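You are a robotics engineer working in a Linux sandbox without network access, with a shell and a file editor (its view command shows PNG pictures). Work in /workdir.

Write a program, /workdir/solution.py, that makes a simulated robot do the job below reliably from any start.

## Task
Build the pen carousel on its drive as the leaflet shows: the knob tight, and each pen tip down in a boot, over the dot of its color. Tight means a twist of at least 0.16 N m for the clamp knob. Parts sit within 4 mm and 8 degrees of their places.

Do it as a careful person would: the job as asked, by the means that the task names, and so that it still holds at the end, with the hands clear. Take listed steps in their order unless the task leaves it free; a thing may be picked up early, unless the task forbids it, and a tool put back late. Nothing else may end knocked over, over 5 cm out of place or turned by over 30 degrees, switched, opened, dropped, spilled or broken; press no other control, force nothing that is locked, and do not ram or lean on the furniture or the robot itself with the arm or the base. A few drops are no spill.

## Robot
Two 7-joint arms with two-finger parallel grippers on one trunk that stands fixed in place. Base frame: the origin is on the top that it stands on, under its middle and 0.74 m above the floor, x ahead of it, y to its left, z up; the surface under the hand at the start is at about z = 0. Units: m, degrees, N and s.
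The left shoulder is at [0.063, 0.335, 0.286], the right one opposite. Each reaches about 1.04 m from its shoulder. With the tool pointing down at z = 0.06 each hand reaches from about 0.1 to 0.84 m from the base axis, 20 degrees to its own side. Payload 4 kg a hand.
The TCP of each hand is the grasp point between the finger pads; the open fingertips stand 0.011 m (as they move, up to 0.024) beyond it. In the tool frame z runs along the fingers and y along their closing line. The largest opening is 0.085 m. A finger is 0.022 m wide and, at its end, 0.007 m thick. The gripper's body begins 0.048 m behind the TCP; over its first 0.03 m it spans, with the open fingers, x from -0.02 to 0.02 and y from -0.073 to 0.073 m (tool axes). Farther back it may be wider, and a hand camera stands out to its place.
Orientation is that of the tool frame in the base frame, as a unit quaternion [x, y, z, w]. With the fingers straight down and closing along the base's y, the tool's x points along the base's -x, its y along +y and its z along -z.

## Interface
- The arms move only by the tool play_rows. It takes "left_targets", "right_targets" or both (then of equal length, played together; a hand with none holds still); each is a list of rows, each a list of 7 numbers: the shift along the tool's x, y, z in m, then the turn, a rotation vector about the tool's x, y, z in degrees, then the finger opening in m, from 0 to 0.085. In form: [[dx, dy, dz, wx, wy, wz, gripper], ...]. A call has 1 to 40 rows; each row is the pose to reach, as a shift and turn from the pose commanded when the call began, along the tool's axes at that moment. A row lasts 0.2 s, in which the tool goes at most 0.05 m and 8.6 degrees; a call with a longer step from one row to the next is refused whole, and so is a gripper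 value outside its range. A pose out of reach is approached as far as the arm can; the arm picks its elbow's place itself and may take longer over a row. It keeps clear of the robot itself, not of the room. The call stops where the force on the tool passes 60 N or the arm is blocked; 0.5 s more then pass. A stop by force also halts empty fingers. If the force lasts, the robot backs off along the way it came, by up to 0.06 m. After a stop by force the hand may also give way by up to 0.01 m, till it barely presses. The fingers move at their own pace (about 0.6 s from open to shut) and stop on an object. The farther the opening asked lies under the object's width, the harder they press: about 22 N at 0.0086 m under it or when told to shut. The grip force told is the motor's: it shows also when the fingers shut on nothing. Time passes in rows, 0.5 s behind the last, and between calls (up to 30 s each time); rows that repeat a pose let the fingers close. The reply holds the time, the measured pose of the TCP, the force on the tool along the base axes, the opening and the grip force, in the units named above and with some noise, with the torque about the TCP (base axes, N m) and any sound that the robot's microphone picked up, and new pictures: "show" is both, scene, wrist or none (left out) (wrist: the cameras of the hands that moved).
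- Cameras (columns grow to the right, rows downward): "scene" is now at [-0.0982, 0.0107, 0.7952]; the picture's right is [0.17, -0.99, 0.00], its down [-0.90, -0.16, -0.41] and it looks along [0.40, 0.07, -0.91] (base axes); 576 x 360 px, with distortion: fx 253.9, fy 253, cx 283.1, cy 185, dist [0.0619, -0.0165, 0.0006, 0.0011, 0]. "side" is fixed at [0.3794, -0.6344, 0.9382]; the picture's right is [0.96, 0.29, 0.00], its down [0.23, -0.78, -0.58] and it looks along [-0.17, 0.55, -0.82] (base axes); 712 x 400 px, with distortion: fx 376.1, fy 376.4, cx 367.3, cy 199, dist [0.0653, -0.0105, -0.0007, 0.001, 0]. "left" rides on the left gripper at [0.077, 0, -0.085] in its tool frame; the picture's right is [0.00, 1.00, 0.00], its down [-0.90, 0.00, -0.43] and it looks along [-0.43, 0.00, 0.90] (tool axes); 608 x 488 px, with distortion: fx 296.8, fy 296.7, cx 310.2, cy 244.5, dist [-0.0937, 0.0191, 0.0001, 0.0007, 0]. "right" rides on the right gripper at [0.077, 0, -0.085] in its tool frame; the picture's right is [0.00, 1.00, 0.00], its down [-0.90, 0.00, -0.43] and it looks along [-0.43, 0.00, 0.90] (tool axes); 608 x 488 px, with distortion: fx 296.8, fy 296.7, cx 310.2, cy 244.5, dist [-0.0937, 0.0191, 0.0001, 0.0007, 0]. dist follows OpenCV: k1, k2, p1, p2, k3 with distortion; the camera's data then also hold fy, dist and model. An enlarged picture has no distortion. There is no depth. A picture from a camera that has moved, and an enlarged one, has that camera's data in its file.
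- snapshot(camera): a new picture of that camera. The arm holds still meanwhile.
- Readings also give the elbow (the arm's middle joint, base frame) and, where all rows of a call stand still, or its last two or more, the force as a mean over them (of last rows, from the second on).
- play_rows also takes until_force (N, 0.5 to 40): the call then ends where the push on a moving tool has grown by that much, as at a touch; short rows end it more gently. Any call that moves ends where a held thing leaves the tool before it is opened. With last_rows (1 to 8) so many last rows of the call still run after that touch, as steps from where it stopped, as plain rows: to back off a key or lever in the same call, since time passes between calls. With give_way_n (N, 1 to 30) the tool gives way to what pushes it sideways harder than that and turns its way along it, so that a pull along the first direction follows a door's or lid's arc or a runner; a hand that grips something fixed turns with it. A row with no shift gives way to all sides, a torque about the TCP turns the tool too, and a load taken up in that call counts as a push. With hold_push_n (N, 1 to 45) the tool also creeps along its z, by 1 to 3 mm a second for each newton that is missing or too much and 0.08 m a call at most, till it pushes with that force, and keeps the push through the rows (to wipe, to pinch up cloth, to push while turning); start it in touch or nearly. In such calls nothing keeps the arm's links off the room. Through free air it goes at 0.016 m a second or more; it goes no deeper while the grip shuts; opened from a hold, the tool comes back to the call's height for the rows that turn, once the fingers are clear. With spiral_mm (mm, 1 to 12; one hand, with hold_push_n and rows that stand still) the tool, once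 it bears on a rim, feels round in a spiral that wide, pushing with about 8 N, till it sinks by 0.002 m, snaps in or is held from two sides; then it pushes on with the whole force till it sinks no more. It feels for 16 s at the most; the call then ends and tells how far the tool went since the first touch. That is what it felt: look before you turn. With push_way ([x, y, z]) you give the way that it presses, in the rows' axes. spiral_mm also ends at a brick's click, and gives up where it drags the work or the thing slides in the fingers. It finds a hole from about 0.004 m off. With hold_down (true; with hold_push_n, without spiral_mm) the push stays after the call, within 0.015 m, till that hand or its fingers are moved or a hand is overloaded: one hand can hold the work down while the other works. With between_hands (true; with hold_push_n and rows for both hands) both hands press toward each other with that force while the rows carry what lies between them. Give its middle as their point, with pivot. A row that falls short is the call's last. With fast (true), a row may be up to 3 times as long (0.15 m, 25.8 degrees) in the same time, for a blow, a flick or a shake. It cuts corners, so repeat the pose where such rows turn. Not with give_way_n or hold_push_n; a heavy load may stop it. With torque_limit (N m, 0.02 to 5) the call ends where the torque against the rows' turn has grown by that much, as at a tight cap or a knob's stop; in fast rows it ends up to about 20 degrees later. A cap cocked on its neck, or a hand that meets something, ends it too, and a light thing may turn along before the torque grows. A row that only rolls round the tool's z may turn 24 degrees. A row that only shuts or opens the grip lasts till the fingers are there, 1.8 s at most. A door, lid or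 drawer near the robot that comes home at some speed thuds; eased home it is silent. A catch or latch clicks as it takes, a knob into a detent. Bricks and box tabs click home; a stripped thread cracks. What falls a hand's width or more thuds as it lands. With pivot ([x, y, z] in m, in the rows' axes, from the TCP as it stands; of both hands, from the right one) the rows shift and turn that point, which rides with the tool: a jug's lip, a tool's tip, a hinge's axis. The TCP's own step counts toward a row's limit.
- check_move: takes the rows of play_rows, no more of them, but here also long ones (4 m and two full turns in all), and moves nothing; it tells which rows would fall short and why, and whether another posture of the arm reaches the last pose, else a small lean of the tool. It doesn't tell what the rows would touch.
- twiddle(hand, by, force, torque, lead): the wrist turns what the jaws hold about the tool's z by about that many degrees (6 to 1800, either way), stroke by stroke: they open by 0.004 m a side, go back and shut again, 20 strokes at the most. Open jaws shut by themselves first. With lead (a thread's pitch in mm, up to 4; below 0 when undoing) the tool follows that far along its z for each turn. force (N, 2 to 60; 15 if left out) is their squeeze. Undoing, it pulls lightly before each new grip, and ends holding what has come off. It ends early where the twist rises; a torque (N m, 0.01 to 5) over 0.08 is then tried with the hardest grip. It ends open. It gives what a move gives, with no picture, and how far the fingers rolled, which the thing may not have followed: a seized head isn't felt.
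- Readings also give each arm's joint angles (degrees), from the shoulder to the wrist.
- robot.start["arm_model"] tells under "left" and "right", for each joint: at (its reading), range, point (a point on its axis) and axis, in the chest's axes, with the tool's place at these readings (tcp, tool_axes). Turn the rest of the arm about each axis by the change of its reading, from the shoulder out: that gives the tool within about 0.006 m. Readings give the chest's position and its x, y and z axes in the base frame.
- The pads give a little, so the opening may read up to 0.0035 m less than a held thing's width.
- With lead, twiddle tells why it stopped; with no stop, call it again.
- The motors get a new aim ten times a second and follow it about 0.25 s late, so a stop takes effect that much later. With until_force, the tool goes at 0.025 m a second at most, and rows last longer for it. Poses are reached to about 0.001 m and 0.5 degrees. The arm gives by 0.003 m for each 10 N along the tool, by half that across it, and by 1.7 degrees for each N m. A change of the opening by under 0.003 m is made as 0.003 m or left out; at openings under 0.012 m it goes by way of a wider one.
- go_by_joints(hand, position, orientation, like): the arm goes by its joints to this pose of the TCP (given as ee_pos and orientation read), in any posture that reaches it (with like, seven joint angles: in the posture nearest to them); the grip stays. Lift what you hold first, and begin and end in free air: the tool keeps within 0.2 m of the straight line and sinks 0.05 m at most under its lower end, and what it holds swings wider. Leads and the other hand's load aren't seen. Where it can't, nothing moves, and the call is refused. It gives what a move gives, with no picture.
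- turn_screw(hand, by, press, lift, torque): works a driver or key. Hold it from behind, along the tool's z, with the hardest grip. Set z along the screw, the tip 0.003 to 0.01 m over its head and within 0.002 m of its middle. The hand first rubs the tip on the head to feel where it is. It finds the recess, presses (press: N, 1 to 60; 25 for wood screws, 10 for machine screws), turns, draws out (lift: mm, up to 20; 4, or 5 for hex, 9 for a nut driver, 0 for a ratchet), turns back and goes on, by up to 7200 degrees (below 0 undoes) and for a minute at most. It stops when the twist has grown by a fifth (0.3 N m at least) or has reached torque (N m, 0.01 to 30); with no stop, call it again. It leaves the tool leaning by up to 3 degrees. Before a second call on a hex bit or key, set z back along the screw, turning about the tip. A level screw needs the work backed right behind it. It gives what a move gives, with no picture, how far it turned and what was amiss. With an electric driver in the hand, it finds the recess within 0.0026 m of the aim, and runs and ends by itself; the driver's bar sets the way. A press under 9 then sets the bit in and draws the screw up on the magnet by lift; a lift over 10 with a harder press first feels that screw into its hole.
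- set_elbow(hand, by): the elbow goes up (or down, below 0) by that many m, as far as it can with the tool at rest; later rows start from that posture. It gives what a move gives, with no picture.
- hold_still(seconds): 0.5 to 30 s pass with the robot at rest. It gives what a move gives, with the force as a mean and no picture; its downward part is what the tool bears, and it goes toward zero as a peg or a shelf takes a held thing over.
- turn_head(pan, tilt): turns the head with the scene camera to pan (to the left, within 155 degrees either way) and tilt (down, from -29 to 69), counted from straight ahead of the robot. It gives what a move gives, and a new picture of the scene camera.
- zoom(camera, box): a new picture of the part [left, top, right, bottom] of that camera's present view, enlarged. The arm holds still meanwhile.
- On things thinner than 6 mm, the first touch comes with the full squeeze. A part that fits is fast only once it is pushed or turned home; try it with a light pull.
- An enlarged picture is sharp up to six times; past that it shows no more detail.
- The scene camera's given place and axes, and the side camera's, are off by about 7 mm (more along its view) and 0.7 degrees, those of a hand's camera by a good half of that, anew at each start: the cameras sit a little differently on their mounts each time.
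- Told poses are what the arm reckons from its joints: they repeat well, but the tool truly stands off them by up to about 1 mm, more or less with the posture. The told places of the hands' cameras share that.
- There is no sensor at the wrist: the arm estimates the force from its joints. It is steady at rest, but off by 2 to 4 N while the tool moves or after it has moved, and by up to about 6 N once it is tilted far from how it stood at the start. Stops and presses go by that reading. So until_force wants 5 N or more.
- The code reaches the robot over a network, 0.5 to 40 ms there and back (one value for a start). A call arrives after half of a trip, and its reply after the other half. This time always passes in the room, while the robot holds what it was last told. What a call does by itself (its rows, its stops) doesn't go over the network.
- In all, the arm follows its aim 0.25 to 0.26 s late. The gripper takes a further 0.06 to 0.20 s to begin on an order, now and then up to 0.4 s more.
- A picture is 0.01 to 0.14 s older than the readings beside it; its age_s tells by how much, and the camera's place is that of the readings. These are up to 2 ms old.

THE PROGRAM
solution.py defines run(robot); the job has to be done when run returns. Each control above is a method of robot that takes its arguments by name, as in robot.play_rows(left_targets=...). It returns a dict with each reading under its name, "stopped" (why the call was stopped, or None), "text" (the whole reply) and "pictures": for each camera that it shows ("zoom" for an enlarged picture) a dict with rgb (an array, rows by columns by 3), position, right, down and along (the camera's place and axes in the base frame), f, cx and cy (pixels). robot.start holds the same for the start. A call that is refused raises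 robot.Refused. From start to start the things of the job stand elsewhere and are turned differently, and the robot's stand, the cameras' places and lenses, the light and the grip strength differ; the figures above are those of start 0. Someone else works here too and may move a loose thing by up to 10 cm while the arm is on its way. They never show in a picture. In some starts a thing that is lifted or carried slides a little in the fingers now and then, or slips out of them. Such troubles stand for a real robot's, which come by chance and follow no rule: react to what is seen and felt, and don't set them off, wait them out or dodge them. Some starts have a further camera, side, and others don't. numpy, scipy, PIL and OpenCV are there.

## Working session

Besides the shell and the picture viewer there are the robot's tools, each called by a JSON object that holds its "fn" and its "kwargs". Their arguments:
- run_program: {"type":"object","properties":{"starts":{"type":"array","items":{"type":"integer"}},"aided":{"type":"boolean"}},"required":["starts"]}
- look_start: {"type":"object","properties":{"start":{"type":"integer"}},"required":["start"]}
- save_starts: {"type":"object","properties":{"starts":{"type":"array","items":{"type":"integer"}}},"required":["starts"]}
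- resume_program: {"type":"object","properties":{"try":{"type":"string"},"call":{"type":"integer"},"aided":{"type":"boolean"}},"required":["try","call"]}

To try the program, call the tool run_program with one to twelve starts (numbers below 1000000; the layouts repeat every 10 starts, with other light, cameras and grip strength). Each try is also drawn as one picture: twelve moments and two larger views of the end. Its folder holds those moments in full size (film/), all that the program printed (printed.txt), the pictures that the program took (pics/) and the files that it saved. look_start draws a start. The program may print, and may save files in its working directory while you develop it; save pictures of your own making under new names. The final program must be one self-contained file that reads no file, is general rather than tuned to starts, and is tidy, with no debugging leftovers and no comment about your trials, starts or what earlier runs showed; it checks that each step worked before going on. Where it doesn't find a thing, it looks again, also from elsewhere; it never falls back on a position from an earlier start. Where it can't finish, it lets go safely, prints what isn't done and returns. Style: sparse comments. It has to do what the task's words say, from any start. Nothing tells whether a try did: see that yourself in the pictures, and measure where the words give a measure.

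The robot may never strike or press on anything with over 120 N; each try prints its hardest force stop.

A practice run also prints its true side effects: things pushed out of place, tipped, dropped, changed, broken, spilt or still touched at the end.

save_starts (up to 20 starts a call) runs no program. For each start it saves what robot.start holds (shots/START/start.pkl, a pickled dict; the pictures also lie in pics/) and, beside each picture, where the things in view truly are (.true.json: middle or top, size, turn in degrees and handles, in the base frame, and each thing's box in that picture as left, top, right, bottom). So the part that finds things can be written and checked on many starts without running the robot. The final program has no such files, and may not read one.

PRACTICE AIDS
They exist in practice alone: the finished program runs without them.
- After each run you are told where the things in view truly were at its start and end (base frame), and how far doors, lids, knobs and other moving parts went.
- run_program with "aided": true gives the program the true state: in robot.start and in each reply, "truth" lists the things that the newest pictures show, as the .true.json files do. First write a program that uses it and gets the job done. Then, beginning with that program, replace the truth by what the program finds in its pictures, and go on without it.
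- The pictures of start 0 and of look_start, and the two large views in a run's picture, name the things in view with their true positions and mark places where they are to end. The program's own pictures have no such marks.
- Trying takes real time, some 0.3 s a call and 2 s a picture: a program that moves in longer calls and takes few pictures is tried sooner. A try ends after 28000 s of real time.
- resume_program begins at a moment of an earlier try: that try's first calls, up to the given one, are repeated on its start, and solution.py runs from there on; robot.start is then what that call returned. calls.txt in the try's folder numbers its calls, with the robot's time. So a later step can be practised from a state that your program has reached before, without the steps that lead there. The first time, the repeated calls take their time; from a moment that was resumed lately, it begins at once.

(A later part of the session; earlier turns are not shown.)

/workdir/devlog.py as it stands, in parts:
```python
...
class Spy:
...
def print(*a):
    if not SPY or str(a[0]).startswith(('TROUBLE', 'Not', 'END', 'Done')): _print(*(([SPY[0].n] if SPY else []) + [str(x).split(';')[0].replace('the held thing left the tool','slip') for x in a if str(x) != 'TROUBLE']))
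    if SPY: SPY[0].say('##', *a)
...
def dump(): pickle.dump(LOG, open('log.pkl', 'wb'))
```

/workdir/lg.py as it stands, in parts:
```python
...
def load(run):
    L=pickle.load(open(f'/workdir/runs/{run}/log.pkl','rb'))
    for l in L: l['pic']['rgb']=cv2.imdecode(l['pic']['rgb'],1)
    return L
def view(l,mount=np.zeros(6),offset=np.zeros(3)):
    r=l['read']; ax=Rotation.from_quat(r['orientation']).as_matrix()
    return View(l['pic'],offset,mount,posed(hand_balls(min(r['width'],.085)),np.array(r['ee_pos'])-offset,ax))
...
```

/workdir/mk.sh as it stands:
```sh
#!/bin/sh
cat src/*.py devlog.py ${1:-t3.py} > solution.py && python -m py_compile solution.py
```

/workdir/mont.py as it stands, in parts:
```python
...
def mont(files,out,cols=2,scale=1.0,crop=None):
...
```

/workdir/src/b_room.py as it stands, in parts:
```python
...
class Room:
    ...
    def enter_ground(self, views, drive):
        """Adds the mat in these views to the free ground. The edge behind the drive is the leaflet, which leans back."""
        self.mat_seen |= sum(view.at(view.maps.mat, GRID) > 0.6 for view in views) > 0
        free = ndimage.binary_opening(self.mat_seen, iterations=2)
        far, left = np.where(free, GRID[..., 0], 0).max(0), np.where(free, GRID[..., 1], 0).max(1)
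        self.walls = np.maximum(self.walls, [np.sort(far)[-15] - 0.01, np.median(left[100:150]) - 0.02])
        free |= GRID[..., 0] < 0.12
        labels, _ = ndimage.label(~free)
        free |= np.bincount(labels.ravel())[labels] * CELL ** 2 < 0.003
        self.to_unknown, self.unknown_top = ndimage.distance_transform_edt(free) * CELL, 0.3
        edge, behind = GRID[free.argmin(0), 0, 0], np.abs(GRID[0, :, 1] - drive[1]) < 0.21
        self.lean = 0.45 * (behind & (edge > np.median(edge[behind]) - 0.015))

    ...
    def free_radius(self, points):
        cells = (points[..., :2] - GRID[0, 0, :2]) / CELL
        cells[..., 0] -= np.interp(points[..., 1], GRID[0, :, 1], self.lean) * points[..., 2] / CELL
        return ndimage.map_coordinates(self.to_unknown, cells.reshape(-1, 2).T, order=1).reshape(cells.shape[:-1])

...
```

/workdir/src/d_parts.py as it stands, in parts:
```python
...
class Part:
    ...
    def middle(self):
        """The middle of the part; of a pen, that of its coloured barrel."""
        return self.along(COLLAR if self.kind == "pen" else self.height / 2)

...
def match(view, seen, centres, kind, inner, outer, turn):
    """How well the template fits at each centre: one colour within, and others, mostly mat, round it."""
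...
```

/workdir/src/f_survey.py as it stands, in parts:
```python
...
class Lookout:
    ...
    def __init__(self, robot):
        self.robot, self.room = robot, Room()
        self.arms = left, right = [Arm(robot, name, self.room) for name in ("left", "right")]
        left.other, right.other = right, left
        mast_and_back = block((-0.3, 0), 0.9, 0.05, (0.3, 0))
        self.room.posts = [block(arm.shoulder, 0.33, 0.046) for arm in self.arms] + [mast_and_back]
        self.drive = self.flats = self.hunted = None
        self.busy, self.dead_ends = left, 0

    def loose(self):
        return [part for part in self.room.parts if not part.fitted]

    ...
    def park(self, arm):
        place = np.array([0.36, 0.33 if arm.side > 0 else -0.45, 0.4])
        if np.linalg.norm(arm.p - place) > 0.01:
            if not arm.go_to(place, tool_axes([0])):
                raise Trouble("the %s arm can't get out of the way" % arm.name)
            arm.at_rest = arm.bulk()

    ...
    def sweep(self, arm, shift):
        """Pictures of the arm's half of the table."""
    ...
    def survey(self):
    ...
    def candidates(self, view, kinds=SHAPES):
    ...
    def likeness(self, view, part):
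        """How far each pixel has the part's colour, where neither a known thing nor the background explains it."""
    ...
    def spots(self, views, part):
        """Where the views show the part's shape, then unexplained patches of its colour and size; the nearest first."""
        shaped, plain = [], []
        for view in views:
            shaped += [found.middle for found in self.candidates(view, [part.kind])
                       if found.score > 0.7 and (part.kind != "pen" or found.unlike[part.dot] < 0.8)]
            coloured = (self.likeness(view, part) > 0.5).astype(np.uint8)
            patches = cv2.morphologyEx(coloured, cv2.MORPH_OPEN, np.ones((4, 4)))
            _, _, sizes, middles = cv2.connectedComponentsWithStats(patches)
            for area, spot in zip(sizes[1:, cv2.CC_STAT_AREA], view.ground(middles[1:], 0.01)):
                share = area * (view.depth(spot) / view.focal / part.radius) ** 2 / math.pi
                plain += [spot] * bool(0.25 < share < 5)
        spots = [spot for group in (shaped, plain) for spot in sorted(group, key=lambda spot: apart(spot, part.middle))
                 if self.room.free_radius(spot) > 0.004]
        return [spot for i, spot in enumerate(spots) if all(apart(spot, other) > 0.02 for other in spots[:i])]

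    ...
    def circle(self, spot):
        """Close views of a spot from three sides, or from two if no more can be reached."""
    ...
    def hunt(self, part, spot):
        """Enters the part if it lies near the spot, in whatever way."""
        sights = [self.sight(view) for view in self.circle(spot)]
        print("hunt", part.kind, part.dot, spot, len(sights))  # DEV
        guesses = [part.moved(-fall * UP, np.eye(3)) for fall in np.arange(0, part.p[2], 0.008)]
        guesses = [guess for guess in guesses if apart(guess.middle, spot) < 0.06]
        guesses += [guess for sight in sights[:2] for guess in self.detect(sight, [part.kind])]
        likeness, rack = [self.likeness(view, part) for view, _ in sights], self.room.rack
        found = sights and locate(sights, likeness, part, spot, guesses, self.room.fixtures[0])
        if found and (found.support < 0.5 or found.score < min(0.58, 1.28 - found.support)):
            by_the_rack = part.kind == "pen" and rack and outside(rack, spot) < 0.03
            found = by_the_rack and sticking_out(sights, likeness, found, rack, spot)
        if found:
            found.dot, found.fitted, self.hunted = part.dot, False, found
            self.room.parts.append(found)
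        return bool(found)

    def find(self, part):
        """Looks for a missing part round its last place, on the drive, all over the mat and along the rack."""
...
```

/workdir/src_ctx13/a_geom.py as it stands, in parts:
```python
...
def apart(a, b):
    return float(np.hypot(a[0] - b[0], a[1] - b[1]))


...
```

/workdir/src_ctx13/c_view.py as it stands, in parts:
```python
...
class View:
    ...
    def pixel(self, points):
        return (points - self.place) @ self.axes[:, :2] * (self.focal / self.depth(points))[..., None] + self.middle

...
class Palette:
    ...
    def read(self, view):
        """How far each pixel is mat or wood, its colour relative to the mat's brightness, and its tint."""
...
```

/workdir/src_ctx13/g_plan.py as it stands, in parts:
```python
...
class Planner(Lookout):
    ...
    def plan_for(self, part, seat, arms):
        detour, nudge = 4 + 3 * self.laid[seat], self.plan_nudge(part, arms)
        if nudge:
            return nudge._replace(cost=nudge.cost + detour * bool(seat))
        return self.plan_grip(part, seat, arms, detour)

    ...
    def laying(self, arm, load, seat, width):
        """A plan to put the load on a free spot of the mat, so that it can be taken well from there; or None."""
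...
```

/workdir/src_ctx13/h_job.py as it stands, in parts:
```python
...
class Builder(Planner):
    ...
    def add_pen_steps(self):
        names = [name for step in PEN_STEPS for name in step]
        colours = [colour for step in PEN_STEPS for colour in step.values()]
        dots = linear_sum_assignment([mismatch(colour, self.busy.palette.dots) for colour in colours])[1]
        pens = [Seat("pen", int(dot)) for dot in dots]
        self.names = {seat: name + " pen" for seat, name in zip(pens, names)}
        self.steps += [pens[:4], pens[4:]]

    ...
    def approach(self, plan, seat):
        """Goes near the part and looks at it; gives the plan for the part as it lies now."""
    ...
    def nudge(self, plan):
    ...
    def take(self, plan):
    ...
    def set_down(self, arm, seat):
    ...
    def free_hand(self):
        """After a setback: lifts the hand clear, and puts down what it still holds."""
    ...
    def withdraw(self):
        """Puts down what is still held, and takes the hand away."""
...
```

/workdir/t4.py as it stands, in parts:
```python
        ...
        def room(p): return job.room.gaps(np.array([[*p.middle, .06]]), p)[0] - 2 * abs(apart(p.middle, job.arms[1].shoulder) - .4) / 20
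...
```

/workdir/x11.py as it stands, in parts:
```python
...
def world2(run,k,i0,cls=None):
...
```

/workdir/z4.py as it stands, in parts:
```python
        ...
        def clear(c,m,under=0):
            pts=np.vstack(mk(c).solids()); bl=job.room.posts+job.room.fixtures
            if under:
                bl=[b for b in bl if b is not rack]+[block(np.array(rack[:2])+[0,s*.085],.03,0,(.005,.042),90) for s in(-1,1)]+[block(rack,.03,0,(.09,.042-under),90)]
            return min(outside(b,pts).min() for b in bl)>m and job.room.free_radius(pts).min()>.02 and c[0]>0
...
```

```bash
cd /workdir && sed -i 's/"""Adds the mat in these views to the free ground. The edge behind the drive is the leaflet, which leans back."""/"""Adds the mat in these views to the free ground. The leaflet, behind the drive, leans back."""/' src/b_room.py && cat > t17.py <<'E'
final_run = run
def staged(robot):
    job=Builder(robot); rng=np.random.default_rng(int(robot.start['pictures']['scene']['rgb'].sum())); r=job.room
    for arm in job.arms: job.park(arm)
    job.survey(); job.add_pen_steps(); small=r.mat_seen.copy(); w0=r.walls.copy()
    for arm in job.arms: r.enter_ground(job.sweep(arm,.09),job.drive)
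    big=r.mat_seen.copy(); print('END walls',w0,r.walls,job.drive)
    for kind,side in (('boot',1),('pen',-1),('pen',1),('boot',-1)):
        try:
            job.free_hand(); job.lost.clear(); r.mat_seen=big.copy(); r.enter_ground([],job.drive); arm=job.arms[side<0]
            for part in sorted((p for p in job.loose() if p.kind==kind),key=lambda p:apart(p.middle,np.array([.45,.2*side,0]))):
                plan=job.plan_for(part,None,[arm])
                if plan and plan.cost<3: break
            before=copy.copy(part); S=np.column_stack([rng.uniform(.56,.7,3000),job.drive[1]+side*rng.uniform(.2,.42,3000),np.full(3000,.01)]); fr=r.free_radius(S)
            S=S[(fr>.035)&(fr<.075)&(S[:,0]>job.drive[0]+.3)][:12]
            job.free_spots=lambda arm:list(S); job.laying=lambda *a:Builder.laying(job,*a) or (job.__dict__.pop('free_spots'),Builder.laying(job,*a))[1]
            plan=job.approach(plan,None); job.take(plan); job.set_down(plan.arm,None); part=r.parts.pop()
        except Exception as e: print('END scramble',e); continue
        finally: job.__dict__.pop('laying',0); job.__dict__.pop('free_spots',0)
        print('TRIAL',kind,part.middle); job.park(job.busy); r.mat_seen=small.copy(); r.walls=w0.copy(); r.enter_ground([],job.drive); job.dead_ends=0; res='fail'; acts=''
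        for k in range(5):
            try:
                job.free_hand(); q=[p for p in job.loose() if p.kind==kind and apart(p.middle,part.middle)<.05]
                if not q: job.find(before); acts+='f'; continue
                plan=job.plan_for(q[0],None,job.arms)
                if not plan: res='noplan'; break
                plan=job.approach(plan,None)
                if plan.stroke is not None: job.nudge(plan); acts+='n'
                else: job.take(plan); job.set_down(plan.arm,None); res='ok'; break
            except Exception as e: print('trouble',e if isinstance(e,Trouble) else __import__("traceback").format_exc()[-600:]); acts+='t'
        print('END',kind,part.middle[:2].round(2),res,acts)
    job.withdraw()
def run(robot):
    robot = Spy(robot)
    try: (final_run if not robot.start.get('truth') or apart(np.array([.392,.195,0]),np.array(WHEEL(robot)))<.004 else staged)(robot)
    finally: dump()
def WHEEL(robot):
    t=next((t for t in robot.start['truth'] if 'wheel' in str(t.get('name',t))),{}); return t.get('middle',[0,0,0])
E
./mk.sh t17.py; python3 - <<'E'
import json,glob
f=glob.glob('/workdir/shots/8/**/*scene*.true.json',recursive=True)[0]; j=json.load(open(f)); print(str(j)[:400])
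E
grep -n "^import\|^from" src/a_geom.py
```

```text
{'time_s': 0.0, 'things': [{'name': 'carousel wheel', 'centre': [0.392, 0.195, 0.012], 'size': [0.11, 0.11, 0.024], 'yaw': 167.0, 'tilt': 0, 'foot_top_z': [0.0, 0.024], 'box': [201, 162, 228, 186]}, {'name': 'rubber boot', 'centre': [0.25, 0.142, 0.01], 'size': [0.016, 0.016, 0.019], 'yaw': -14.0, 'tilt': 0, 'foot_top_z': [0.0, 0.019], 'box': [226, 199, 232, 205]}, {'name': 'rubber boot', 'centre'
1:import contextlib
2:import copy
3:import functools
4:import itertools
5:import math
6:import re
7:from collections import Counter, deque, namedtuple
9:import cv2
10:import numpy as np
11:from scipy import ndimage
12:from scipy.optimize import least_squares, linear_sum_assignment
13:from scipy.sparse.csgraph import dijkstra
14:from scipy.spatial.transform import Rotation
```

```bash
cd /workdir && sed -i "s/t.get('middle',\[0,0,0\])/t.get('centre',[0,0,0])/" t17.py && ./mk.sh t17.py
```

```text
(no output)
```

{"fn": "run_program", "kwargs": {"starts": [158,21,23,25,27], "aided": true}}

```text
start 158: the program ran to its end; ended at 1151 s after 488 calls; force stops 0; side effects: none; picture: runs/048_start158/film.png
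truly, at the start (base frame, m): carousel wheel middle [0.392, 0.195, 0.012], turned 167.0 degrees; rubber boot middle [0.25, 0.142, 0.01], turned -14.0 degrees; rubber boot middle [0.287, 0.295, 0.01], turned -151.0 degrees; rubber boot middle [0.151, 0.227, 0.01], turned 110.0 degrees; rubber boot middle [0.092, 0.125, 0.01], turned -53.0 degrees; rubber boot middle [0.182, -0.047, 0.01], turned 15.0 degrees; rubber boot middle [0.547, 0.161, 0.01], turned 64.0 degrees; rubber boot middle [0.395, 0.049, 0.01], turned 84.0 degrees; rubber boot middle [0.297, 0.074, 0.01], turned 3.0 degrees; spacer sleeve middle [0.525, 0.068, 0.009], turned -142.0 degrees; pen guide middle [0.404, -0.296, 0.01], turned 5.0 degrees; black plotter pen middle [0.25, -0.436, 0.008], turned 79.0 degrees; red plotter pen middle [0.161, -0.111, 0.008], turned -8.0 degrees; green plotter pen middle [0.421, -0.437, 0.008], turned 157.0 degrees; blue plotter pen middle [0.514, -0.277, 0.008], turned -176.0 degrees; purple plotter pen middle [0.097, -0.215, 0.008], turned 92.0 degrees
truly, at the end (base frame, m): carousel wheel middle [0.316, -0.075, 0.041], turned 90.0 degrees; rubber boot middle [0.345, -0.104, 0.043], turned -17.0 degrees; rubber boot middle [0.358, -0.075, 0.043], turned -139.0 degrees; rubber boot middle [0.315, -0.117, 0.043], turned 80.0 degrees; rubber boot middle [0.286, -0.104, 0.043], turned -157.0 degrees; rubber boot middle [0.316, -0.033, 0.043], turned 14.0 degrees; rubber boot middle [0.345, -0.045, 0.043], turned 65.0 degrees; rubber boot middle [0.286, -0.045, 0.043], turned 115.0 degrees; rubber boot middle [0.274, -0.075, 0.043], turned 3.0 degrees; spacer sleeve middle [0.316, -0.075, 0.062], turned -157.0 degrees; pen guide middle [0.316, -0.075, 0.08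], turned 1.0 degrees; black plotter pen middle [0.274, -0.076, 0.07], turned 67.0 degrees; red plotter pen middle [0.287, -0.106, 0.07], turned 56.0 degrees; green plotter pen middle [0.317, -0.117, 0.07], turned -165.0 degrees; blue plotter pen middle [0.346, -0.105, 0.07], turned -120.0 degrees; purple plotter pen middle [0.357, -0.074, 0.07], turned -12.0 degrees
91 the fingers didn't get the boot
96 the boot isn't where it was
480 Done: the carousel is built and the knob is tight.

start 21: the program ran to its end; ended at 735 s after 346 calls; force stops 0; side effects: none; picture: runs/048_start21/film.png
truly, at the start (base frame, m): carousel wheel middle [0.416, 0.243, 0.012], turned -17.0 degrees; rubber boot middle [0.169, 0.156, 0.01], turned -105.0 degrees; rubber boot middle [0.112, 0.211, 0.01], turned -127.0 degrees; rubber boot middle [0.383, 0.049, 0.01], turned 162.0 degrees; rubber boot middle [0.209, 0.309, 0.01], turned 144.0 degrees; rubber boot middle [0.281, -0.126, 0.01], turned 162.0 degrees; rubber boot middle [0.358, 0.393, 0.01], turned 50.0 degrees; rubber boot middle [0.244, 0.217, 0.01], turned 157.0 degrees; rubber boot middle [0.111, 0.066, 0.01], turned -14.0 degrees; spacer sleeve middle [0.411, 0.005, 0.009], turned -43.0 degrees; pen guide middle [0.238, -0.403, 0.01], turned 131.0 degrees; black plotter pen middle [0.155, -0.094, 0.008], turned 88.0 degrees; red plotter pen middle [0.319, -0.243, 0.008], turned -88.0 degrees; green plotter pen middle [0.012, -0.219, 0.008], turned 154.0 degrees; blue plotter pen middle [0.401, -0.041, 0.008], turned -98.0 degrees; purple plotter pen middle [0.289, -0.188, 0.008], turned -59.0 degrees
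truly, at the end (base frame, m): carousel wheel middle [0.416, 0.243, 0.012], turned -17.0 degrees; rubber boot middle [0.169, 0.156, 0.01], turned -105.0 degrees; rubber boot middle [0.112, 0.211, 0.01], turned -127.0 degrees; rubber boot middle [0.642, 0.323, 0.01], turned -34.0 degrees; rubber boot middle [0.209, 0.309, 0.01], turned 144.0 degrees; rubber boot middle [0.45, -0.391, 0.01], turned 116.0 degrees; rubber boot middle [0.358, 0.393, 0.01], turned 50.0 degrees; rubber boot middle [0.244, 0.217, 0.01], turned 157.0 degrees; rubber boot middle [0.111, 0.066, 0.01], turned -14.0 degrees; spacer sleeve middle [0.411, 0.005, 0.009], turned -43.0 degrees; pen guide middle [0.238, -0.403, 0.01], turned 131.0 degrees; black plotter pen middle [0.155, -0.094, 0.008], turned 88.0 degrees; red plotter pen middle [0.319, -0.243, 0.008], turned -88.0 degrees; green plotter pen middle [0.012, -0.219, 0.008], turned 154.0 degrees; blue plotter pen middle [0.444, 0.472, 0.008], turned 157.0 degrees; purple plotter pen middle [0.289, -0.188, 0.008], turned -59.0 degrees
65 END walls [0.7   0.618] [0.714 0.618] [ 0.2669  0.0251  0.0263 -0.056 ]
175 END boot [0.64 0.32] noplan ff
217 END pen [ 0.57 -0.24] ok f
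274 END pen [0.61 0.3 ] ok f
342 END boot [ 0.6  -0.25] ok ff

start 23: the program ran to its end; ended at 1338 s after 647 calls; force stops 0; side effects: none; picture: runs/048_start23/film.png
truly, at the start (base frame, m): carousel wheel middle [0.405, 0.199, 0.012], turned 120.0 degrees; rubber boot middle [0.205, -0.071, 0.01], turned -69.0 degrees; rubber boot middle [0.301, 0.347, 0.01], turned 62.0 degrees; rubber boot middle [0.361, 0.085, 0.01], turned -155.0 degrees; rubber boot middle [0.199, 0.152, 0.01], turned 98.0 degrees; rubber boot middle [0.177, 0.023, 0.01], turned 50.0 degrees; rubber boot middle [0.522, -0.124, 0.01], turned 162.0 degrees; rubber boot middle [0.406, 0.086, 0.01], turned 79.0 degrees; rubber boot middle [0.175, -0.034, 0.01], turned 33.0 degrees; spacer sleeve middle [0.17, -0.339, 0.009], turned -120.0 degrees; pen guide middle [0.464, -0.334, 0.01], turned 136.0 degrees; black plotter pen middle [0.475, -0.042, 0.008], turned 96.0 degrees; red plotter pen middle [0.358, -0.173, 0.008], turned -1.0 degrees; green plotter pen middle [0.322, -0.387, 0.008], turned 129.0 degrees; blue plotter pen middle [0.134, -0.126, 0.008], turned 174.0 degrees; purple plotter pen middle [0.21, -0.416, 0.008], turned 90.0 degrees
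truly, at the end (base frame, m): carousel wheel middle [0.405, 0.199, 0.012], turned 120.0 degrees; rubber boot middle [0.205, -0.071, 0.01], turned -69.0 degrees; rubber boot middle [0.301, 0.347, 0.01], turned 62.0 degrees; rubber boot middle [0.361, 0.085, 0.01], turned -155.0 degrees; rubber boot middle [0.199, 0.152, 0.01], turned 98.0 degrees; rubber boot middle [0.177, 0.023, 0.01], turned 50.0 degrees; rubber boot middle [0.422, -0.478, 0.01], turned -138.0 degrees; rubber boot middle [0.637, 0.312, 0.01], turned -10.0 degrees; rubber boot middle [0.175, -0.034, 0.01], turned 33.0 degrees; spacer sleeve middle [0.17, -0.339, 0.009], turned -120.0 degrees; pen guide middle [0.464, -0.334, 0.01], turned 136.0 degrees; black plotter pen middle [0.651, 0.275, 0.008], turned -89.0 degrees; red plotter pen middle [0.358, -0.173, 0.008], turned -1.0 degrees; green plotter pen middle [0.322, -0.387, 0.008], turned 129.0 degrees; blue plotter pen middle [0.134, -0.126, 0.008], turned 174.0 degrees; purple plotter pen middle [0.21, -0.416, 0.008], turned 90.0 degrees
64 END walls [0.7   0.584] [0.71  0.584] [ 0.3147 -0.0242  0.0263  0.151 ]
311 END boot [0.64 0.31] fail fffff
317 END scramble the fingers didn't get the yellow pen
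592 END pen [0.64 0.27] fail fffff
643 END boot [ 0.62 -0.35] ok f

start 25: the program ran to its end; ended at 1667 s after 743 calls; force stops 0; side effects: none; picture: runs/048_start25/film.png
truly, at the start (base frame, m): carousel wheel middle [0.341, 0.339, 0.012], turned -149.0 degrees; rubber boot middle [0.452, 0.002, 0.01], turned 173.0 degrees; rubber boot middle [0.459, 0.09, 0.01], turned 163.0 degrees; rubber boot middle [0.168, 0.005, 0.01], turned -9.0 degrees; rubber boot middle [0.386, 0.098, 0.01], turned 28.0 degrees; rubber boot middle [0.292, 0.111, 0.01], turned 165.0 degrees; rubber boot middle [0.522, -0.039, 0.01], turned 159.0 degrees; rubber boot middle [0.435, -0.039, 0.01], turned 3.0 degrees; rubber boot middle [0.149, 0.223, 0.01], turned 70.0 degrees; spacer sleeve middle [0.199, -0.166, 0.009], turned 119.0 degrees; pen guide middle [0.403, -0.289, 0.01], turned -28.0 degrees; black plotter pen middle [0.391, -0.174, 0.008], turned 132.0 degrees; red plotter pen middle [0.209, -0.317, 0.008], turned 8.0 degrees; green plotter pen middle [0.122, -0.02, 0.008], turned -15.0 degrees; blue plotter pen middle [0.134, -0.231, 0.008], turned -35.0 degrees; purple plotter pen middle [0.43, -0.43, 0.008], turned -147.0 degrees
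truly, at the end (base frame, m): carousel wheel middle [0.341, 0.339, 0.012], turned -149.0 degrees; rubber boot middle [0.452, 0.002, 0.01], turned 173.0 degrees; rubber boot middle [0.627, 0.249, 0.01], turned -110.0 degrees; rubber boot middle [0.168, 0.005, 0.01], turned -9.0 degrees; rubber boot middle [0.386, 0.098, 0.01], turned 28.0 degrees; rubber boot middle [0.292, 0.111, 0.01], turned 165.0 degrees; rubber boot middle [0.522, -0.039, 0.01], turned 159.0 degrees; rubber boot middle [0.547, -0.077, 0.008], turned 53.0 degrees; rubber boot middle [0.149, 0.223, 0.01], turned 70.0 degrees; spacer sleeve middle [0.199, -0.166, 0.009], turned 119.0 degrees; pen guide middle [0.403, -0.289, 0.01], turned -28.0 degrees; black plotter pen middle [0.645, 0.368, 0.008], turned 120.0 degrees; red plotter pen middle [0.209, -0.317, 0.008], turned 8.0 degrees; green plotter pen middle [0.122, -0.02, 0.008], turned -15.0 degrees; blue plotter pen middle [0.134, -0.231, 0.008], turned -35.0 degrees; purple plotter pen middle [0.43, -0.43, 0.008], turned -147.0 degrees
64 END walls [0.7   0.584] [0.71  0.584] [ 0.316  -0.0255  0.0263  0.1048]
89 END boot [0.63 0.25] noplan f
126 END pen [ 0.62 -0.38] noplan f
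695 END pen [0.65 0.37] fail fffff
702 END scramble stopped (right hand): slip

start 27: the program ran to its end; ended at 1729 s after 768 calls; force stops 0; side effects: none; picture: runs/048_start27/film.png
truly, at the start (base frame, m): carousel wheel middle [0.399, 0.086, 0.012], turned -165.0 degrees; rubber boot middle [0.253, 0.246, 0.01], turned 8.0 degrees; rubber boot middle [0.475, -0.06, 0.01], turned -89.0 degrees; rubber boot middle [0.235, 0.048, 0.01], turned 130.0 degrees; rubber boot middle [0.127, 0.039, 0.01], turned -14.0 degrees; rubber boot middle [0.415, -0.202, 0.01], turned 59.0 degrees; rubber boot middle [0.446, -0.022, 0.01], turned 20.0 degrees; rubber boot middle [0.305, 0.194, 0.01], turned -176.0 degrees; rubber boot middle [0.439, 0.222, 0.01], turned 179.0 degrees; spacer sleeve middle [0.345, -0.203, 0.009], turned 18.0 degrees; pen guide middle [0.348, -0.295, 0.01], turned 179.0 degrees; black plotter pen middle [0.379, -0.068, 0.008], turned 50.0 degrees; red plotter pen middle [0.135, -0.159, 0.008], turned 90.0 degrees; green plotter pen middle [0.124, -0.046, 0.008], turned 124.0 degrees; blue plotter pen middle [0.018, -0.103, 0.008], turned -58.0 degrees; purple plotter pen middle [0.184, -0.422, 0.007], turned 90.0 degrees
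truly, at the end (base frame, m): carousel wheel middle [0.399, 0.086, 0.012], turned -165.0 degrees; rubber boot middle [0.253, 0.246, 0.01], turned 8.0 degrees; rubber boot middle [0.475, -0.06, 0.01], turned -89.0 degrees; rubber boot middle [0.235, 0.048, 0.01], turned 130.0 degrees; rubber boot middle [0.127, 0.039, 0.01], turned -14.0 degrees; rubber boot middle [0.479, -0.48, 0.01], turned -1.0 degrees; rubber boot middle [0.446, -0.022, 0.01], turned 20.0 degrees; rubber boot middle [0.305, 0.194, 0.01], turned -176.0 degrees; rubber boot middle [0.451, 0.241, 0.01], turned -28.0 degrees; spacer sleeve middle [0.345, -0.203, 0.009], turned 18.0 degrees; pen guide middle [0.348, -0.295, 0.01], turned 179.0 degrees; black plotter pen middle [0.655, -0.387, 0.008], turned 61.0 degrees; red plotter pen middle [0.135, -0.159, 0.008], turned 90.0 degrees; green plotter pen middle [0.481, 0.368, 0.008], turned 5.0 degrees; blue plotter pen middle [0.018, -0.103, 0.008], turned -58.0 degrees; purple plotter pen middle [0.184, -0.422, 0.007], turned 90.0 degrees
64 END walls [0.7   0.532] [0.714 0.532] [ 0.2663 -0.0744  0.0263  0.0071]
107 END boot [0.62 0.21] ok f
570 END pen [ 0.66 -0.39] fail fffff
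706 END pen [0.65 0.24] ok ff
766 END boot [ 0.6  -0.35] ok f
```

```bash
cd /workdir; sed -n '/TRIAL boot/,/END boot/p' runs/048_start23/trace.txt | grep '##' | cut -c1-130 | head -24; echo; sed -n '/TRIAL boot/,/END boot/p' runs/048_start25/trace.txt | grep '##' | cut -c1-130 | head; sed -n '/TRIAL pen/,/END pen/p' runs/048_start25/trace.txt | grep '##' | cut -c1-130 | head -14; sed -n '/TRIAL boot/,/END boot/p' runs/048_start21/trace.txt | grep '##' | cut -c1-130 | head -22 | tail -8; sed -n '/^class Palette/,$p' src/c_view.py; grep -n "TRIAL\|END" runs/048_start23/trace.txt | head -4
```

```text
## TRIAL boot [0.6359 0.3124 0.0094]
## hunt boot None [0.3598 0.0857 0.0093] 3
##    locate boot [0.3598 0.0863 0.0099] [-0.03 -0.02  1.  ] support 0.97 colour 0.35 open 1.80
## hunt boot None [0.3594 0.086  0.0093] 3
##    locate boot [0.2914 0.008  0.112 ] [0. 0. 1.] support 0.00 colour 0.35 open -0.68
## hunt boot None [ 0.3147 -0.0242  0.04  ] 3
##    locate boot [0.2347 0.0538 0.12  ] [0. 0. 1.] support 0.00 colour 0.35 open -0.93
## hunt boot None [0.1755 0.0235 0.0093] 3
##    locate boot [ 0.0915 -0.0605  0.094 ] [0. 0. 1.] support 0.00 colour 0.35 open -1.06
## hunt boot None [ 0.1734 -0.0333  0.0093] 3
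##    locate boot [ 0.1034 -0.0993  0.106 ] [0. 0. 1.] support 0.00 colour 0.35 open -1.01
## hunt boot None [ 0.3224 -0.2304  0.008 ] 3
##    locate boot [ 0.2552 -0.2946  0.1196] [0.25 0.04 0.97] support 1.00 colour 0.35 open -0.98
## hunt boot None [ 0.3147 -0.0242  0.04  ] 3
##    locate boot [ 0.2327 -0.1082  0.118 ] [0. 0. 1.] support 0.00 colour 0.35 open -0.91
## hunt boot None [0.3598 0.0857 0.0093] 3
##    locate boot [0.2758 0.0037 0.062 ] [0. 0. 1.] support 0.00 colour 0.35 open -1.34
## hunt boot None [0.2992 0.3474 0.0093] 3
##    locate boot [0.2252 0.2654 0.124 ] [0. 0. 1.] support 0.00 colour 0.35 open -0.99
## hunt boot None [ 0.3224 -0.2304  0.008 ] 3
##    locate boot [ 0.26   -0.312   0.0412] [-0.07  0.32  0.94] support 1.00 colour 0.35 open -1.90
## hunt boot None [ 0.3147 -0.0242  0.04  ] 3
##    locate boot [ 0.3767 -0.1042  0.106 ] [0. 0. 1.] support 0.00 colour 0.35 open -1.08
## hunt boot None [0.3596 0.0855 0.0093] 3

## TRIAL boot [0.6274 0.2475 0.0094]
## hunt boot None [0.6268 0.2499 0.0093] 2
##    locate boot [0.6274 0.2484 0.009 ] [-0.02  0.    1.  ] support 0.92 colour 0.87 open 1.42
## END boot [0.63 0.25] noplan f
## TRIAL pen [ 0.6171 -0.3812  0.0082]
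## hunt pen 2 [ 0.6211 -0.382   0.01  ] 2
##    locate pen [ 0.625  -0.3814  0.0082] [ 0.01 -1.   -0.01] support 0.86 colour 0.73 open 0.00
## END pen [ 0.62 -0.38] noplan f
## TRIAL pen [0.6513 0.369  0.0082]
## hunt pen 4 [ 0.3169 -0.1085  0.01  ] 3
##    locate pen [ 0.345  -0.0256  0.0916] [ 0.29 -0.    0.96] support 0.63 colour 0.43 open -0.74
## hunt pen 4 [ 0.4027 -0.2887  0.01  ] 3
##    locate pen [ 0.359  -0.3624  0.1217] [ 0.05 -0.83  0.55] support 0.84 colour 0.35 open 0.04
## hunt pen 4 [ 0.3951 -0.0704  0.01  ] 3
##    locate pen [ 0.3231 -0.0266  0.0296] [-1.    0.05 -0.02] support 0.28 colour 0.32 open 0.43
## hunt pen 4 [ 0.2862 -0.1675  0.01  ] 3
##    locate pen [ 0.2375 -0.1695  0.0902] [-0.07 -0.62  0.78] support 0.45 colour 0.43 open -1.02
##    sticking [ 0.2896 -0.1847] 179 3 0.48;
## END boot [0.64 0.32] noplan ff
## TRIAL boot [ 0.5963 -0.2513  0.0094]
## hunt boot None [ 0.2819 -0.1264  0.0101] 3
##    locate boot [ 0.2055 -0.1909  0.0773] [0.16 0.23 0.96] support 1.00 colour 0.35 open -1.40
## hunt boot None [ 0.2819 -0.1264  0.0101] 3
##    locate boot [ 0.2055 -0.1276  0.1258] [ 0.06  0.99 -0.11] support 0.53 colour 0.35 open -0.01
## hunt boot None [ 0.5943 -0.2507  0.0093] 3
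##    locate boot [ 0.5963 -0.25    0.0101] [-0.01 -0.01  1.  ] support 0.93 colour 1.00 open 2.31
class Palette:
    """How one camera shows the drive's plate, its dots and the mat."""

    def __init__(self, survey, dots):
        plate = np.median([dot[3] / dot[3].mean() for dot in dots if dot[3].max() < 250] or [np.ones(3)], 0)
        self.balance = (1 / plate).astype(np.float32)
        pixels = chroma(np.array([view.raw[::8, ::8] for view in survey]) * self.balance)
        self.mat = complex(np.median(pixels.real), np.median(pixels.imag))
        self.dots = 2.6 * np.array([np.median([dot[2] / dot[3] for dot in dots if dot[0] == k], 0) for k in range(8)])

    def read(self, view):
        """How far each pixel is mat or wood, its colour relative to the mat's brightness, and its tint."""
        rgb = cv2.GaussianBlur(view.rgb, (0, 0), max(0.8, view.focal / 900)) * self.balance
        tone = chroma(rgb)
        along = tone / self.mat
        plain = (np.abs(along.real - 1) < 0.6) & (np.abs(along.imag) < 0.3)
        small = cv2.resize(np.dstack([plain, plain * along.real, plain * rgb.mean(2)]).astype(np.float32), (38, 30),
                           interpolation=cv2.INTER_AREA)
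        small = cv2.GaussianBlur(small, (0, 0), view.focal / 300) + 0.02 * small.mean((0, 1)) + [1e-5, 1e-5, 8e-4]
        local = cv2.resize(small[..., 1:] / small[..., :1], rgb.shape[1::-1])
        level = along.real / local[..., 0]
        mat = ramp(level, 0.3, 0.65) * ramp(level, 2.0, 1.55) * ramp(np.abs(along.imag), 0.7, 0.35)
        wood = ramp(np.cos(np.angle(tone) + 0.85), 0.7, 0.85) * ramp(np.abs(tone), 0.15, 0.25)
        relative = (rgb / local[..., 1:]).astype(np.float32)
        return Maps(mat, wood, relative, (tint_of(tone, relative.mean(2)) * (1 - mat)[..., None]).astype(np.float32))
67:## END walls [0.7   0.584] [0.71  0.584] [ 0.3147 -0.0242  0.0263  0.151 ]
84:## TRIAL boot [0.6359 0.3124 0.0094]
357:## END boot [0.64 0.31] fail fffff
367:## END scramble the fingers didn't get the yellow pen
```

```bash
cd /workdir && ./mk.sh && cat > q39.py <<'E'
from x11 import *
import io,contextlib,multiprocessing as mp
def one(a):
    k,kind,dot,P,gone=a; run=f'048_start{k}'; out=[]; P=np.array([*P,.009])
    with contextlib.redirect_stdout(io.StringIO()): L,V,job=world2(run,k,0)
    def vw(i):
        arm=job.arms[L[i]['hand']=='right']; v=view(L[i],arm.mount,arm.offset); v.palette=arm.palette; return v
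    on=False; idx=[]
    for l in open(f'runs/{run}/trace.txt'):
        m=re.match(r'## TRIAL \w+ \[(.*)\]',l)
        if m: on=apart(np.array(m[1].split(),float),P)<.02
        if l.startswith('## END'): on=False
        m=re.match(r'\d+ zoom . \[124, 0, 484, 290\] # (\d+)',l)
        if m and on: idx.append(int(m[1]))
    part=min((p for p in job.room.parts if p.kind==kind),key=lambda p:apart(p.middle,np.array([*gone,0]))); job.room.parts.remove(part); ims=[]
    for i in idx[:52]:
        v=vw(i); u=v.pixel(P)
        if (u>0).all() and (u<v.size).all() and len(ims)<3:
            job.room.enter_ground([v],job.drive); c=[(round(f.score,2),f.unlike[part.dot].round(2) if kind=='pen' else 0) for f in job.candidates(v,[kind]) if apart(f.middle,P)<.02]
            S=job.spots([v],part); out.append(f'{k} {kind} view {i} cand {c} free {job.room.free_radius(P):.3f} rank {[j for j,s in enumerate(S) if apart(s,P)<.03]} of {len(S)}')
            im=bgr(v,.6).copy(); im[job.likeness(v,part)>.5]=(255,0,255); cv2.circle(im,tuple(u.astype(int).tolist()),30,(0,255,255)); ims.append(cv2.resize(im,(400,320)))
    return out,ims
if __name__=='__main__':
    with mp.Pool(2) as p: R=p.map(one,[(23,'boot',None,(.637,.312),(.406,.086)),(23,'pen',0,(.645,.275),(.475,-.042)),(25,'pen',0,(.65,.369),(.391,-.174)),(27,'pen',0,(.655,-.387),(.379,-.068))])
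    for o,_ in R: print('\n'.join(o))
    from mont import mont; mont(sum((i for _,i in R),[]),'v/a.png',4)
E
time python3 q39.py; sed -n '/^def detect/,/^def /p' src/d_parts.py
```

```text
23 boot view 132 cand [(np.float64(0.96), 0)] free 0.060 rank [0] of 1

25 pen view 125 cand [(np.float32(0.62), np.float32(0.42)), (np.float32(0.58), np.float32(0.38))] free 0.070 rank [1] of 2
27 pen view 160 cand [(np.float32(0.74), np.float32(0.22)), (np.float32(0.61), np.float32(0.19))] free 0.072 rank [0] of 4
def detect(view, cover, prisms, kinds=SHAPES):
    """Possible parts in their usual poses on the mat, outside these blocks."""
    seen = (cover < 0).astype(np.float32)
    points = patch(view.ground(view.size / 2, 0), min(0.28, 150 / view.focal), 0.0015)
    free = np.all([outside(prism, points) > 0.002 for prism in prisms], 0)
    solid = view.at((1 - view.maps.mat) * seen, points + 0.008 * UP)
    bulk = ndimage.uniform_filter(solid, 31)
    near = ndimage.binary_closing(solid > 0.5, iterations=7) & (bulk < 0.85)
    lattice = np.indices(solid.shape)
    found = []
    for kind, inner, outer, turns in TEMPLATES:
        model = Part(kind, [-0.0275, 0, 0.0082], lying(0)) if kind == "pen" else Part(kind, np.zeros(3), np.eye(3))
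        if model.large:
            wide = (bulk > 0.75) & (ndimage.uniform_filter(solid, 85) < 0.85)
            cells = np.argwhere(free & wide & (lattice % 2 == 0).all(0))
        else:
            cells = np.argwhere(free & near & ((lattice.sum(0) % 2 == 0) | (len(turns) == 1)))
        if kind not in kinds or not len(cells):
            continue
        centres = points[tuple(cells.T)]
        scores = np.array([match(view, seen, centres, kind, inner, outer, turn) for turn in turns])
        best = scores.max(0)
        while best.max() > 0.62:
            i = best.argmax()
            found.append(model.moved(centres[i], rot("z", turns[scores[:, i].argmax()])))
            found[-1].score = best[i]
            best[np.linalg.norm(centres - centres[i], axis=1) < 1.3 * model.radius] = 0
    return found


def edges(view, part):
real	0m32.579s
user	1m1.094s
sys	0m1.853s
```

View /workdir/v/a.png

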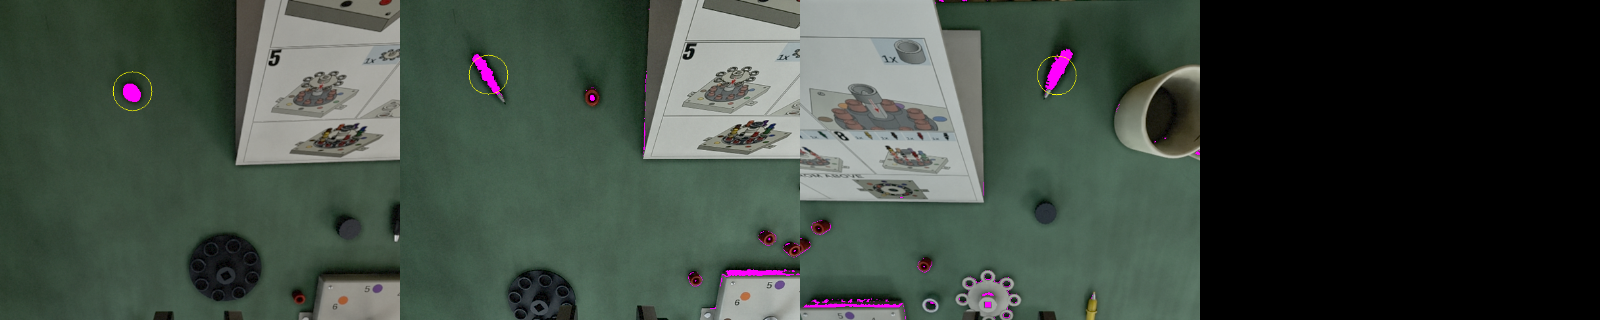

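```bash
cd /workdir && for k in 23 25 27; do echo $k; grep -A1 '## hunt .* \[ *0\.6[2-9]' runs/048_start$k/trace.txt | grep '##' | cut -c1-110 | head -12; done; grep -c REFUSED runs/048_start2*/trace.txt; grep REFUSED runs/048_start2[357]/trace.txt | cut -c1-260 | head -5
```

```text
23
## hunt boot None [0.6352 0.3127 0.0093] 3
##    locate boot [0.6357 0.3129 0.0105] [-0.03 -0.01  1.  ] support 0.93 colour 0.99 open 2.24
25
## hunt boot None [0.6268 0.2499 0.0093] 2
##    locate boot [0.6274 0.2484 0.009 ] [-0.02  0.    1.  ] support 0.92 colour 0.87 open 1.42
## hunt pen 2 [ 0.6211 -0.382   0.01  ] 2
##    locate pen [ 0.625  -0.3814  0.0082] [ 0.01 -1.   -0.01] support 0.86 colour 0.73 open 0.00
27
## hunt boot None [0.6253 0.2095 0.0093] 2
##    locate boot [0.6243 0.2092 0.0106] [-0.02  0.01  1.  ] support 0.89 colour 0.91 open 1.43
## hunt pen 4 [ 0.6626 -0.3875  0.0082] 0
## hunt pen 6 [0.6277 0.2262 0.01  ] 2
##    locate pen [0.6435 0.2402 0.0072] [-0.59 -0.78  0.18] support 0.55 colour 0.45 open 0.21
## hunt pen 6 [0.633  0.2303 0.01  ] 3
##    locate pen [0.6416 0.2404 0.0105] [-0.58 -0.8   0.12] support 0.50 colour 0.83 open 0.09
runs/048_start21/trace.txt:2
runs/048_start23/trace.txt:2
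runs/048_start25/trace.txt:39
runs/048_start27/trace.txt:0
runs/048_start23/trace.txt:   REFUSED go_by_joints {'position': array([ 0.409, -0.486,  0.103]), 'like': array([-47.337,  27.283,  -0.   , 129.36 , -63.548,  33.017, -45.228])} it found no way there; nothing moved
runs/048_start23/trace.txt:   REFUSED go_by_joints {'position': array([ 0.409, -0.486,  0.163]), 'like': array([-47.337,  18.335,  -0.   , 125.581, -49.174,  40.143, -63.042])} it found no way there; nothing moved
runs/048_start25/trace.txt:   REFUSED go_by_joints {'position': array([-0.069,  0.35 ,  0.16 ]), 'like': array([-52.367, -31.722,  88.511, 136.916,  25.612,  66.809, 140.296])} it found no way there; nothing moved
runs/048_start25/trace.txt:   REFUSED go_by_joints {'position': array([-0.069,  0.35 ,  0.22 ]), 'like': array([-65.39 , -28.999,  73.112, 129.919,  18.643,  79.07 , 144.99 ])} it found no way there; nothing moved
runs/048_start25/trace.txt:   REFUSED go_by_joints {'position': array([-0.069,  0.35 ,  0.16 ]), 'like': array([-52.367, -31.722,  88.511, 136.916,  25.612,  66.809, 140.296])} it found no way there; nothing moved
```

```bash
cd /workdir && python3 - <<'E'
p='src/f_survey.py'; s=open(p).read()
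s=s.replace('''        self.busy, self.dead_ends = left, 0
''','''        self.busy, self.dead_ends, self.in_vain = left, 0, []
''')
s=s.replace('''        """Where the views show the part's shape, then unexplained patches of its colour and size; the nearest first."""
''','''        """Where the views show the part's shape, then stray patches of its colour and size; fresh, near spots first."""
''')
s=s.replace('''        spots = [spot for group in (shaped, plain) for spot in sorted(group, key=lambda spot: apart(spot, part.middle))
                 if self.room.free_radius(spot) > 0.004]
''','''        shaped = [spot for spot in shaped if all(apart(spot, known.middle) > 0.006 for known in self.room.parts)]
        spots = [spot for group in (shaped, plain) for spot in sorted(group, key=lambda spot: apart(spot, part.middle))
                 if self.room.free_radius(spot) > 0.004]
        spots.sort(key=lambda spot: sum(apart(spot, other) < 0.025 for other in self.in_vain))
''')
s=s.replace('''            self.room.parts.append(found)
        return bool(found)
''','''            self.room.parts.append(found)
        self.in_vain = [] if found else self.in_vain + [spot]
        return bool(found)
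''')
open(p,'w').write(s)
E
./mk.sh; awk 'length>120 && !/# DEV/{print FILENAME": "FNR}' src/*.py; sed -n '/TRIAL pen/,/END pen/p' runs/048_start23/trace.txt | grep '##' | cut -c1-110 | awk '/hunt/{h=$0;next} /locate/{print h, $(NF-4),$(NF-2);next} {print}' | head -50; sed -n '/TRIAL pen/,/END pen/p' runs/048_start23/trace.txt | grep -c 'go_b l .*\[0.5[12]'
```

```text
## TRIAL pen [0.6402 0.2724 0.0082]
## hunt pen 4 [ 0.3066 -0.0208  0.01  ] 3 0.84 0.28
## hunt pen 4 [ 0.3926 -0.0608  0.01  ] 3 0.65 -0.08
## hunt pen 4 [0.3881 0.0536 0.01  ] 3 0.87 0.35
## hunt pen 4 [0.3183 0.0585 0.01  ] 3 0.58 0.41
## hunt pen 4 [0.2564 0.0085 0.01  ] 3 0.66 0.37
## hunt pen 4 [ 0.3158 -0.1087  0.01  ] 3 0.77 0.52
## hunt pen 4 [ 0.3958 -0.0532  0.01  ] 3 0.43 0.25
## hunt pen 4 [ 0.3119 -0.0229  0.01  ] 3 0.46 0.17
## hunt pen 4 [ 0.2817 -0.1065  0.01  ] 3 0.59 0.36
## hunt pen 4 [0.2563 0.0189 0.01  ] 3 0.70 0.46
## hunt pen 4 [ 0.2719 -0.1753  0.01  ] 3 0.75 0.21
##    sticking [ 0.3031 -0.1873] -10 3 0.44;
## hunt pen 4 [ 0.4637 -0.3317  0.01  ] 3 0.39 0.35
## hunt pen 4 [ 0.1436 -0.2149  0.01  ] 3 0.91 0.35
## hunt pen 4 [ 0.3934 -0.0104  0.01  ] 3 0.60 0.42
## hunt pen 4 [ 0.3926 -0.0863  0.01  ] 3 0.97 0.35
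## hunt pen 4 [ 0.3183 -0.1089  0.01  ] 3 0.46 0.37
## hunt pen 4 [ 0.3933 -0.0015  0.01  ] 3 0.98 0.33
## hunt pen 4 [ 0.3181 -0.1087  0.01  ] 3 0.89 0.23
## hunt pen 4 [ 0.393  -0.0206  0.01  ] 3 0.45 0.39
## hunt pen 4 [ 0.3923 -0.0824  0.01  ] 3 0.84 0.42
## hunt pen 4 [0.3847 0.056  0.01  ] 3 0.99 0.35
## hunt pen 4 [ 0.3943 -0.0488  0.01  ] 3 0.72 0.14
## hunt pen 4 [ 0.3939 -0.0189  0.01  ] 3 0.79 0.23
## hunt pen 4 [ 0.3923 -0.0771  0.01  ] 3 0.61 0.27
## hunt pen 4 [0.3879 0.0537 0.01  ] 3 0.98 0.35
## END pen [0.64 0.27] fail fffff
0
```

```bash
cd /workdir && sed -n '/^def edges/,/^def fit_edges/p' src/d_parts.py; grep -h "locate" runs/0[2-4]*/trace.txt | awk '{for(i=1;i<=NF;i++) if($i=="support"){s=$(i+1);c=$(i+3)}; if (s>=0.5 && c>=1.28-s && c<0.42) print}' | cut -c7-100 | sort | awk 'NR%2==0' | head -50
```

```text
def edges(view, part):
    """Points and directions of the part's edges that it doesn't hide itself."""
    eye = part.axes.T @ (view.place - part.p)
    points, ways, owners = [], [], []

    def add(places, directions, owner):
        points.append(places)
        ways.append(np.broadcast_to(directions, places.shape))
        owners.extend([owner] * len(places))

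    def add_rim(x, y, z, radius, owner):
        angles = np.linspace(0, 360, int(min(radius, 0.03) * 4000) + 4, endpoint=False)
        add([x, y, z] + radius * heading(angles), heading(angles + 90), owner)

    for i, (x, y, low, r, high, s) in enumerate(part.shape):
        add_rim(x, y, low, r, i)
        add_rim(x, y, high, s, i)
        toward = eye - [x, y, low]
        level_with_eye = r + (s - r) / (high - low) * toward[2]
        spread = math.degrees(math.acos(np.clip(level_with_eye / math.hypot(*toward[:2]), -1, 1)))
        for way in heading(bearing(toward) + np.array([-spread, spread])) if spread > 45 else []:
            a, b = [x, y, low] + r * way, [x, y, high] + s * way
            add(np.linspace(a, b, int((high - low) / 0.0012) + 2)[1:-1], unit(b - a), i)
    if eye[2] > abs(eye[0]) + abs(eye[1]):
        for x, y, z, radius in np.reshape(RIMS.get(part.kind, []), (-1, 4)) / 1000:
            add_rim(x, y, z, radius, -1)
    for angle in (0, 90, 180, 270) if part.large else []:
        side = heading(angle + 90)
        add(part.height * UP + 0.00615 * heading(angle) + np.linspace(-0.005, 0.005, 9)[:, None] * side, side, -1)
    points, ways, owners = np.vstack(points), np.vstack(ways), np.array(owners)
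    steps = np.array([0, 0.5, 1, 2, 4, 7, 11, 16, 22, 30]) / 1000
    rays = points[:, None] + unit(eye - points)[:, None] * steps[:, None]
    hidden = np.zeros(len(points), bool)
    for i, (x, y, low, r, high, s) in enumerate(part.shape):
        z = rays[..., 2]
        radius = r + (s - r) * np.clip((z - low) / (high - low), 0, 1)
        depth = np.minimum(radius - np.hypot(rays[..., 0] - x, rays[..., 1] - y), np.minimum(z - low, high - z))
        hidden |= (owners >= 0) & ((depth > 0.0001).any(1) | ((depth[:, 0] > -0.0001) & (owners != i)))
    return part.place(points[~hidden]), ways[~hidden] @ part.axes.T


def edge_profiles(view, cover, points, ways, steps):
    """The points that show, their normals in the picture, and the edge strength at these steps along them."""
    if len(points):
        shown = view.at(cover, points[None], HIDDEN)[0] < points[:, 2] + 0.0015
        points, ways = points[shown], ways[shown]
    if len(points) < 12:
        return points, None, None
    pixels = view.pixel(points)
    tangents = unit(view.pixel(points + 1e-4 * ways) - pixels)
    normals = tangents[:, ::-1] * [1, -1]
    lines = pixels[:, None] + normals[:, None] * steps[:, None]
    slope = sum(sample(view.soft, lines + (normals + k * tangents)[:, None])
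                - sample(view.soft, lines + (k * tangents - normals)[:, None]) for k in (-1.5, 0, 1.5))
    clear = sample(cover, lines, HIDDEN) < points[:, 2:] + 0.0015
    return points, normals, np.linalg.norm(slope, axis=-1) / 3 * clear


def fit_edges(sights, model, shifts, turns, pivot, reaches=(0.004, 0.002, 0.001, 0.0007)):
locate boot [ 0.2552 -0.2946  0.1196] [0.25 0.04 0.97] support 1.00 colour 0.35 open -0.98
locate boot [ 0.2819 -0.1264  0.0101] [-0.02  0.02  1.  ] support 0.96 colour 0.35 open 1.92
locate guide [ 0.1445 -0.3047  0.1296] [-0.62  0.76  0.19] support 0.93 colour 0.35 open -0.17
locate guide [ 0.162  -0.1095  0.1232] [0.28 0.02 0.96] support 1.00 colour 0.35 open -1.05
locate guide [ 0.1624 -0.1086  0.1221] [ 0.17 -0.25  0.95] support 1.00 colour 0.35 open -1.21
locate pen [ 0.23   -0.1124  0.0607] [-0.98 -0.2  -0.  ] support 0.93 colour 0.35 open 0.30
locate pen [ 0.2419 -0.3526  0.0109] [-0.95 -0.26 -0.16] support 0.99 colour 0.39 open 0.31
locate pen [ 0.2621 -0.224   0.0685] [ 0.2   0.08 -0.98] support 1.00 colour 0.35 open 1.48
locate pen [ 0.2837 -0.0958  0.0883] [-0.14  0.21 -0.97] support 0.97 colour 0.38 open 1.13
locate pen [ 0.3043 -0.0071  0.066 ] [ 0.05 -0.3  -0.95] support 0.99 colour 0.35 open 1.49
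locate pen [ 0.3058 -0.0284  0.0545] [ 0.39  0.32 -0.86] support 0.98 colour 0.33 open 1.04
locate pen [ 0.3943 -0.0123  0.1117] [0.77 0.14 0.62] support 0.98 colour 0.35 open -1.26
locate sleeve [ 0.1593 -0.1691  0.0656] [-0.97 -0.05 -0.24] support 1.00 colour 0.35 open 0.79
```

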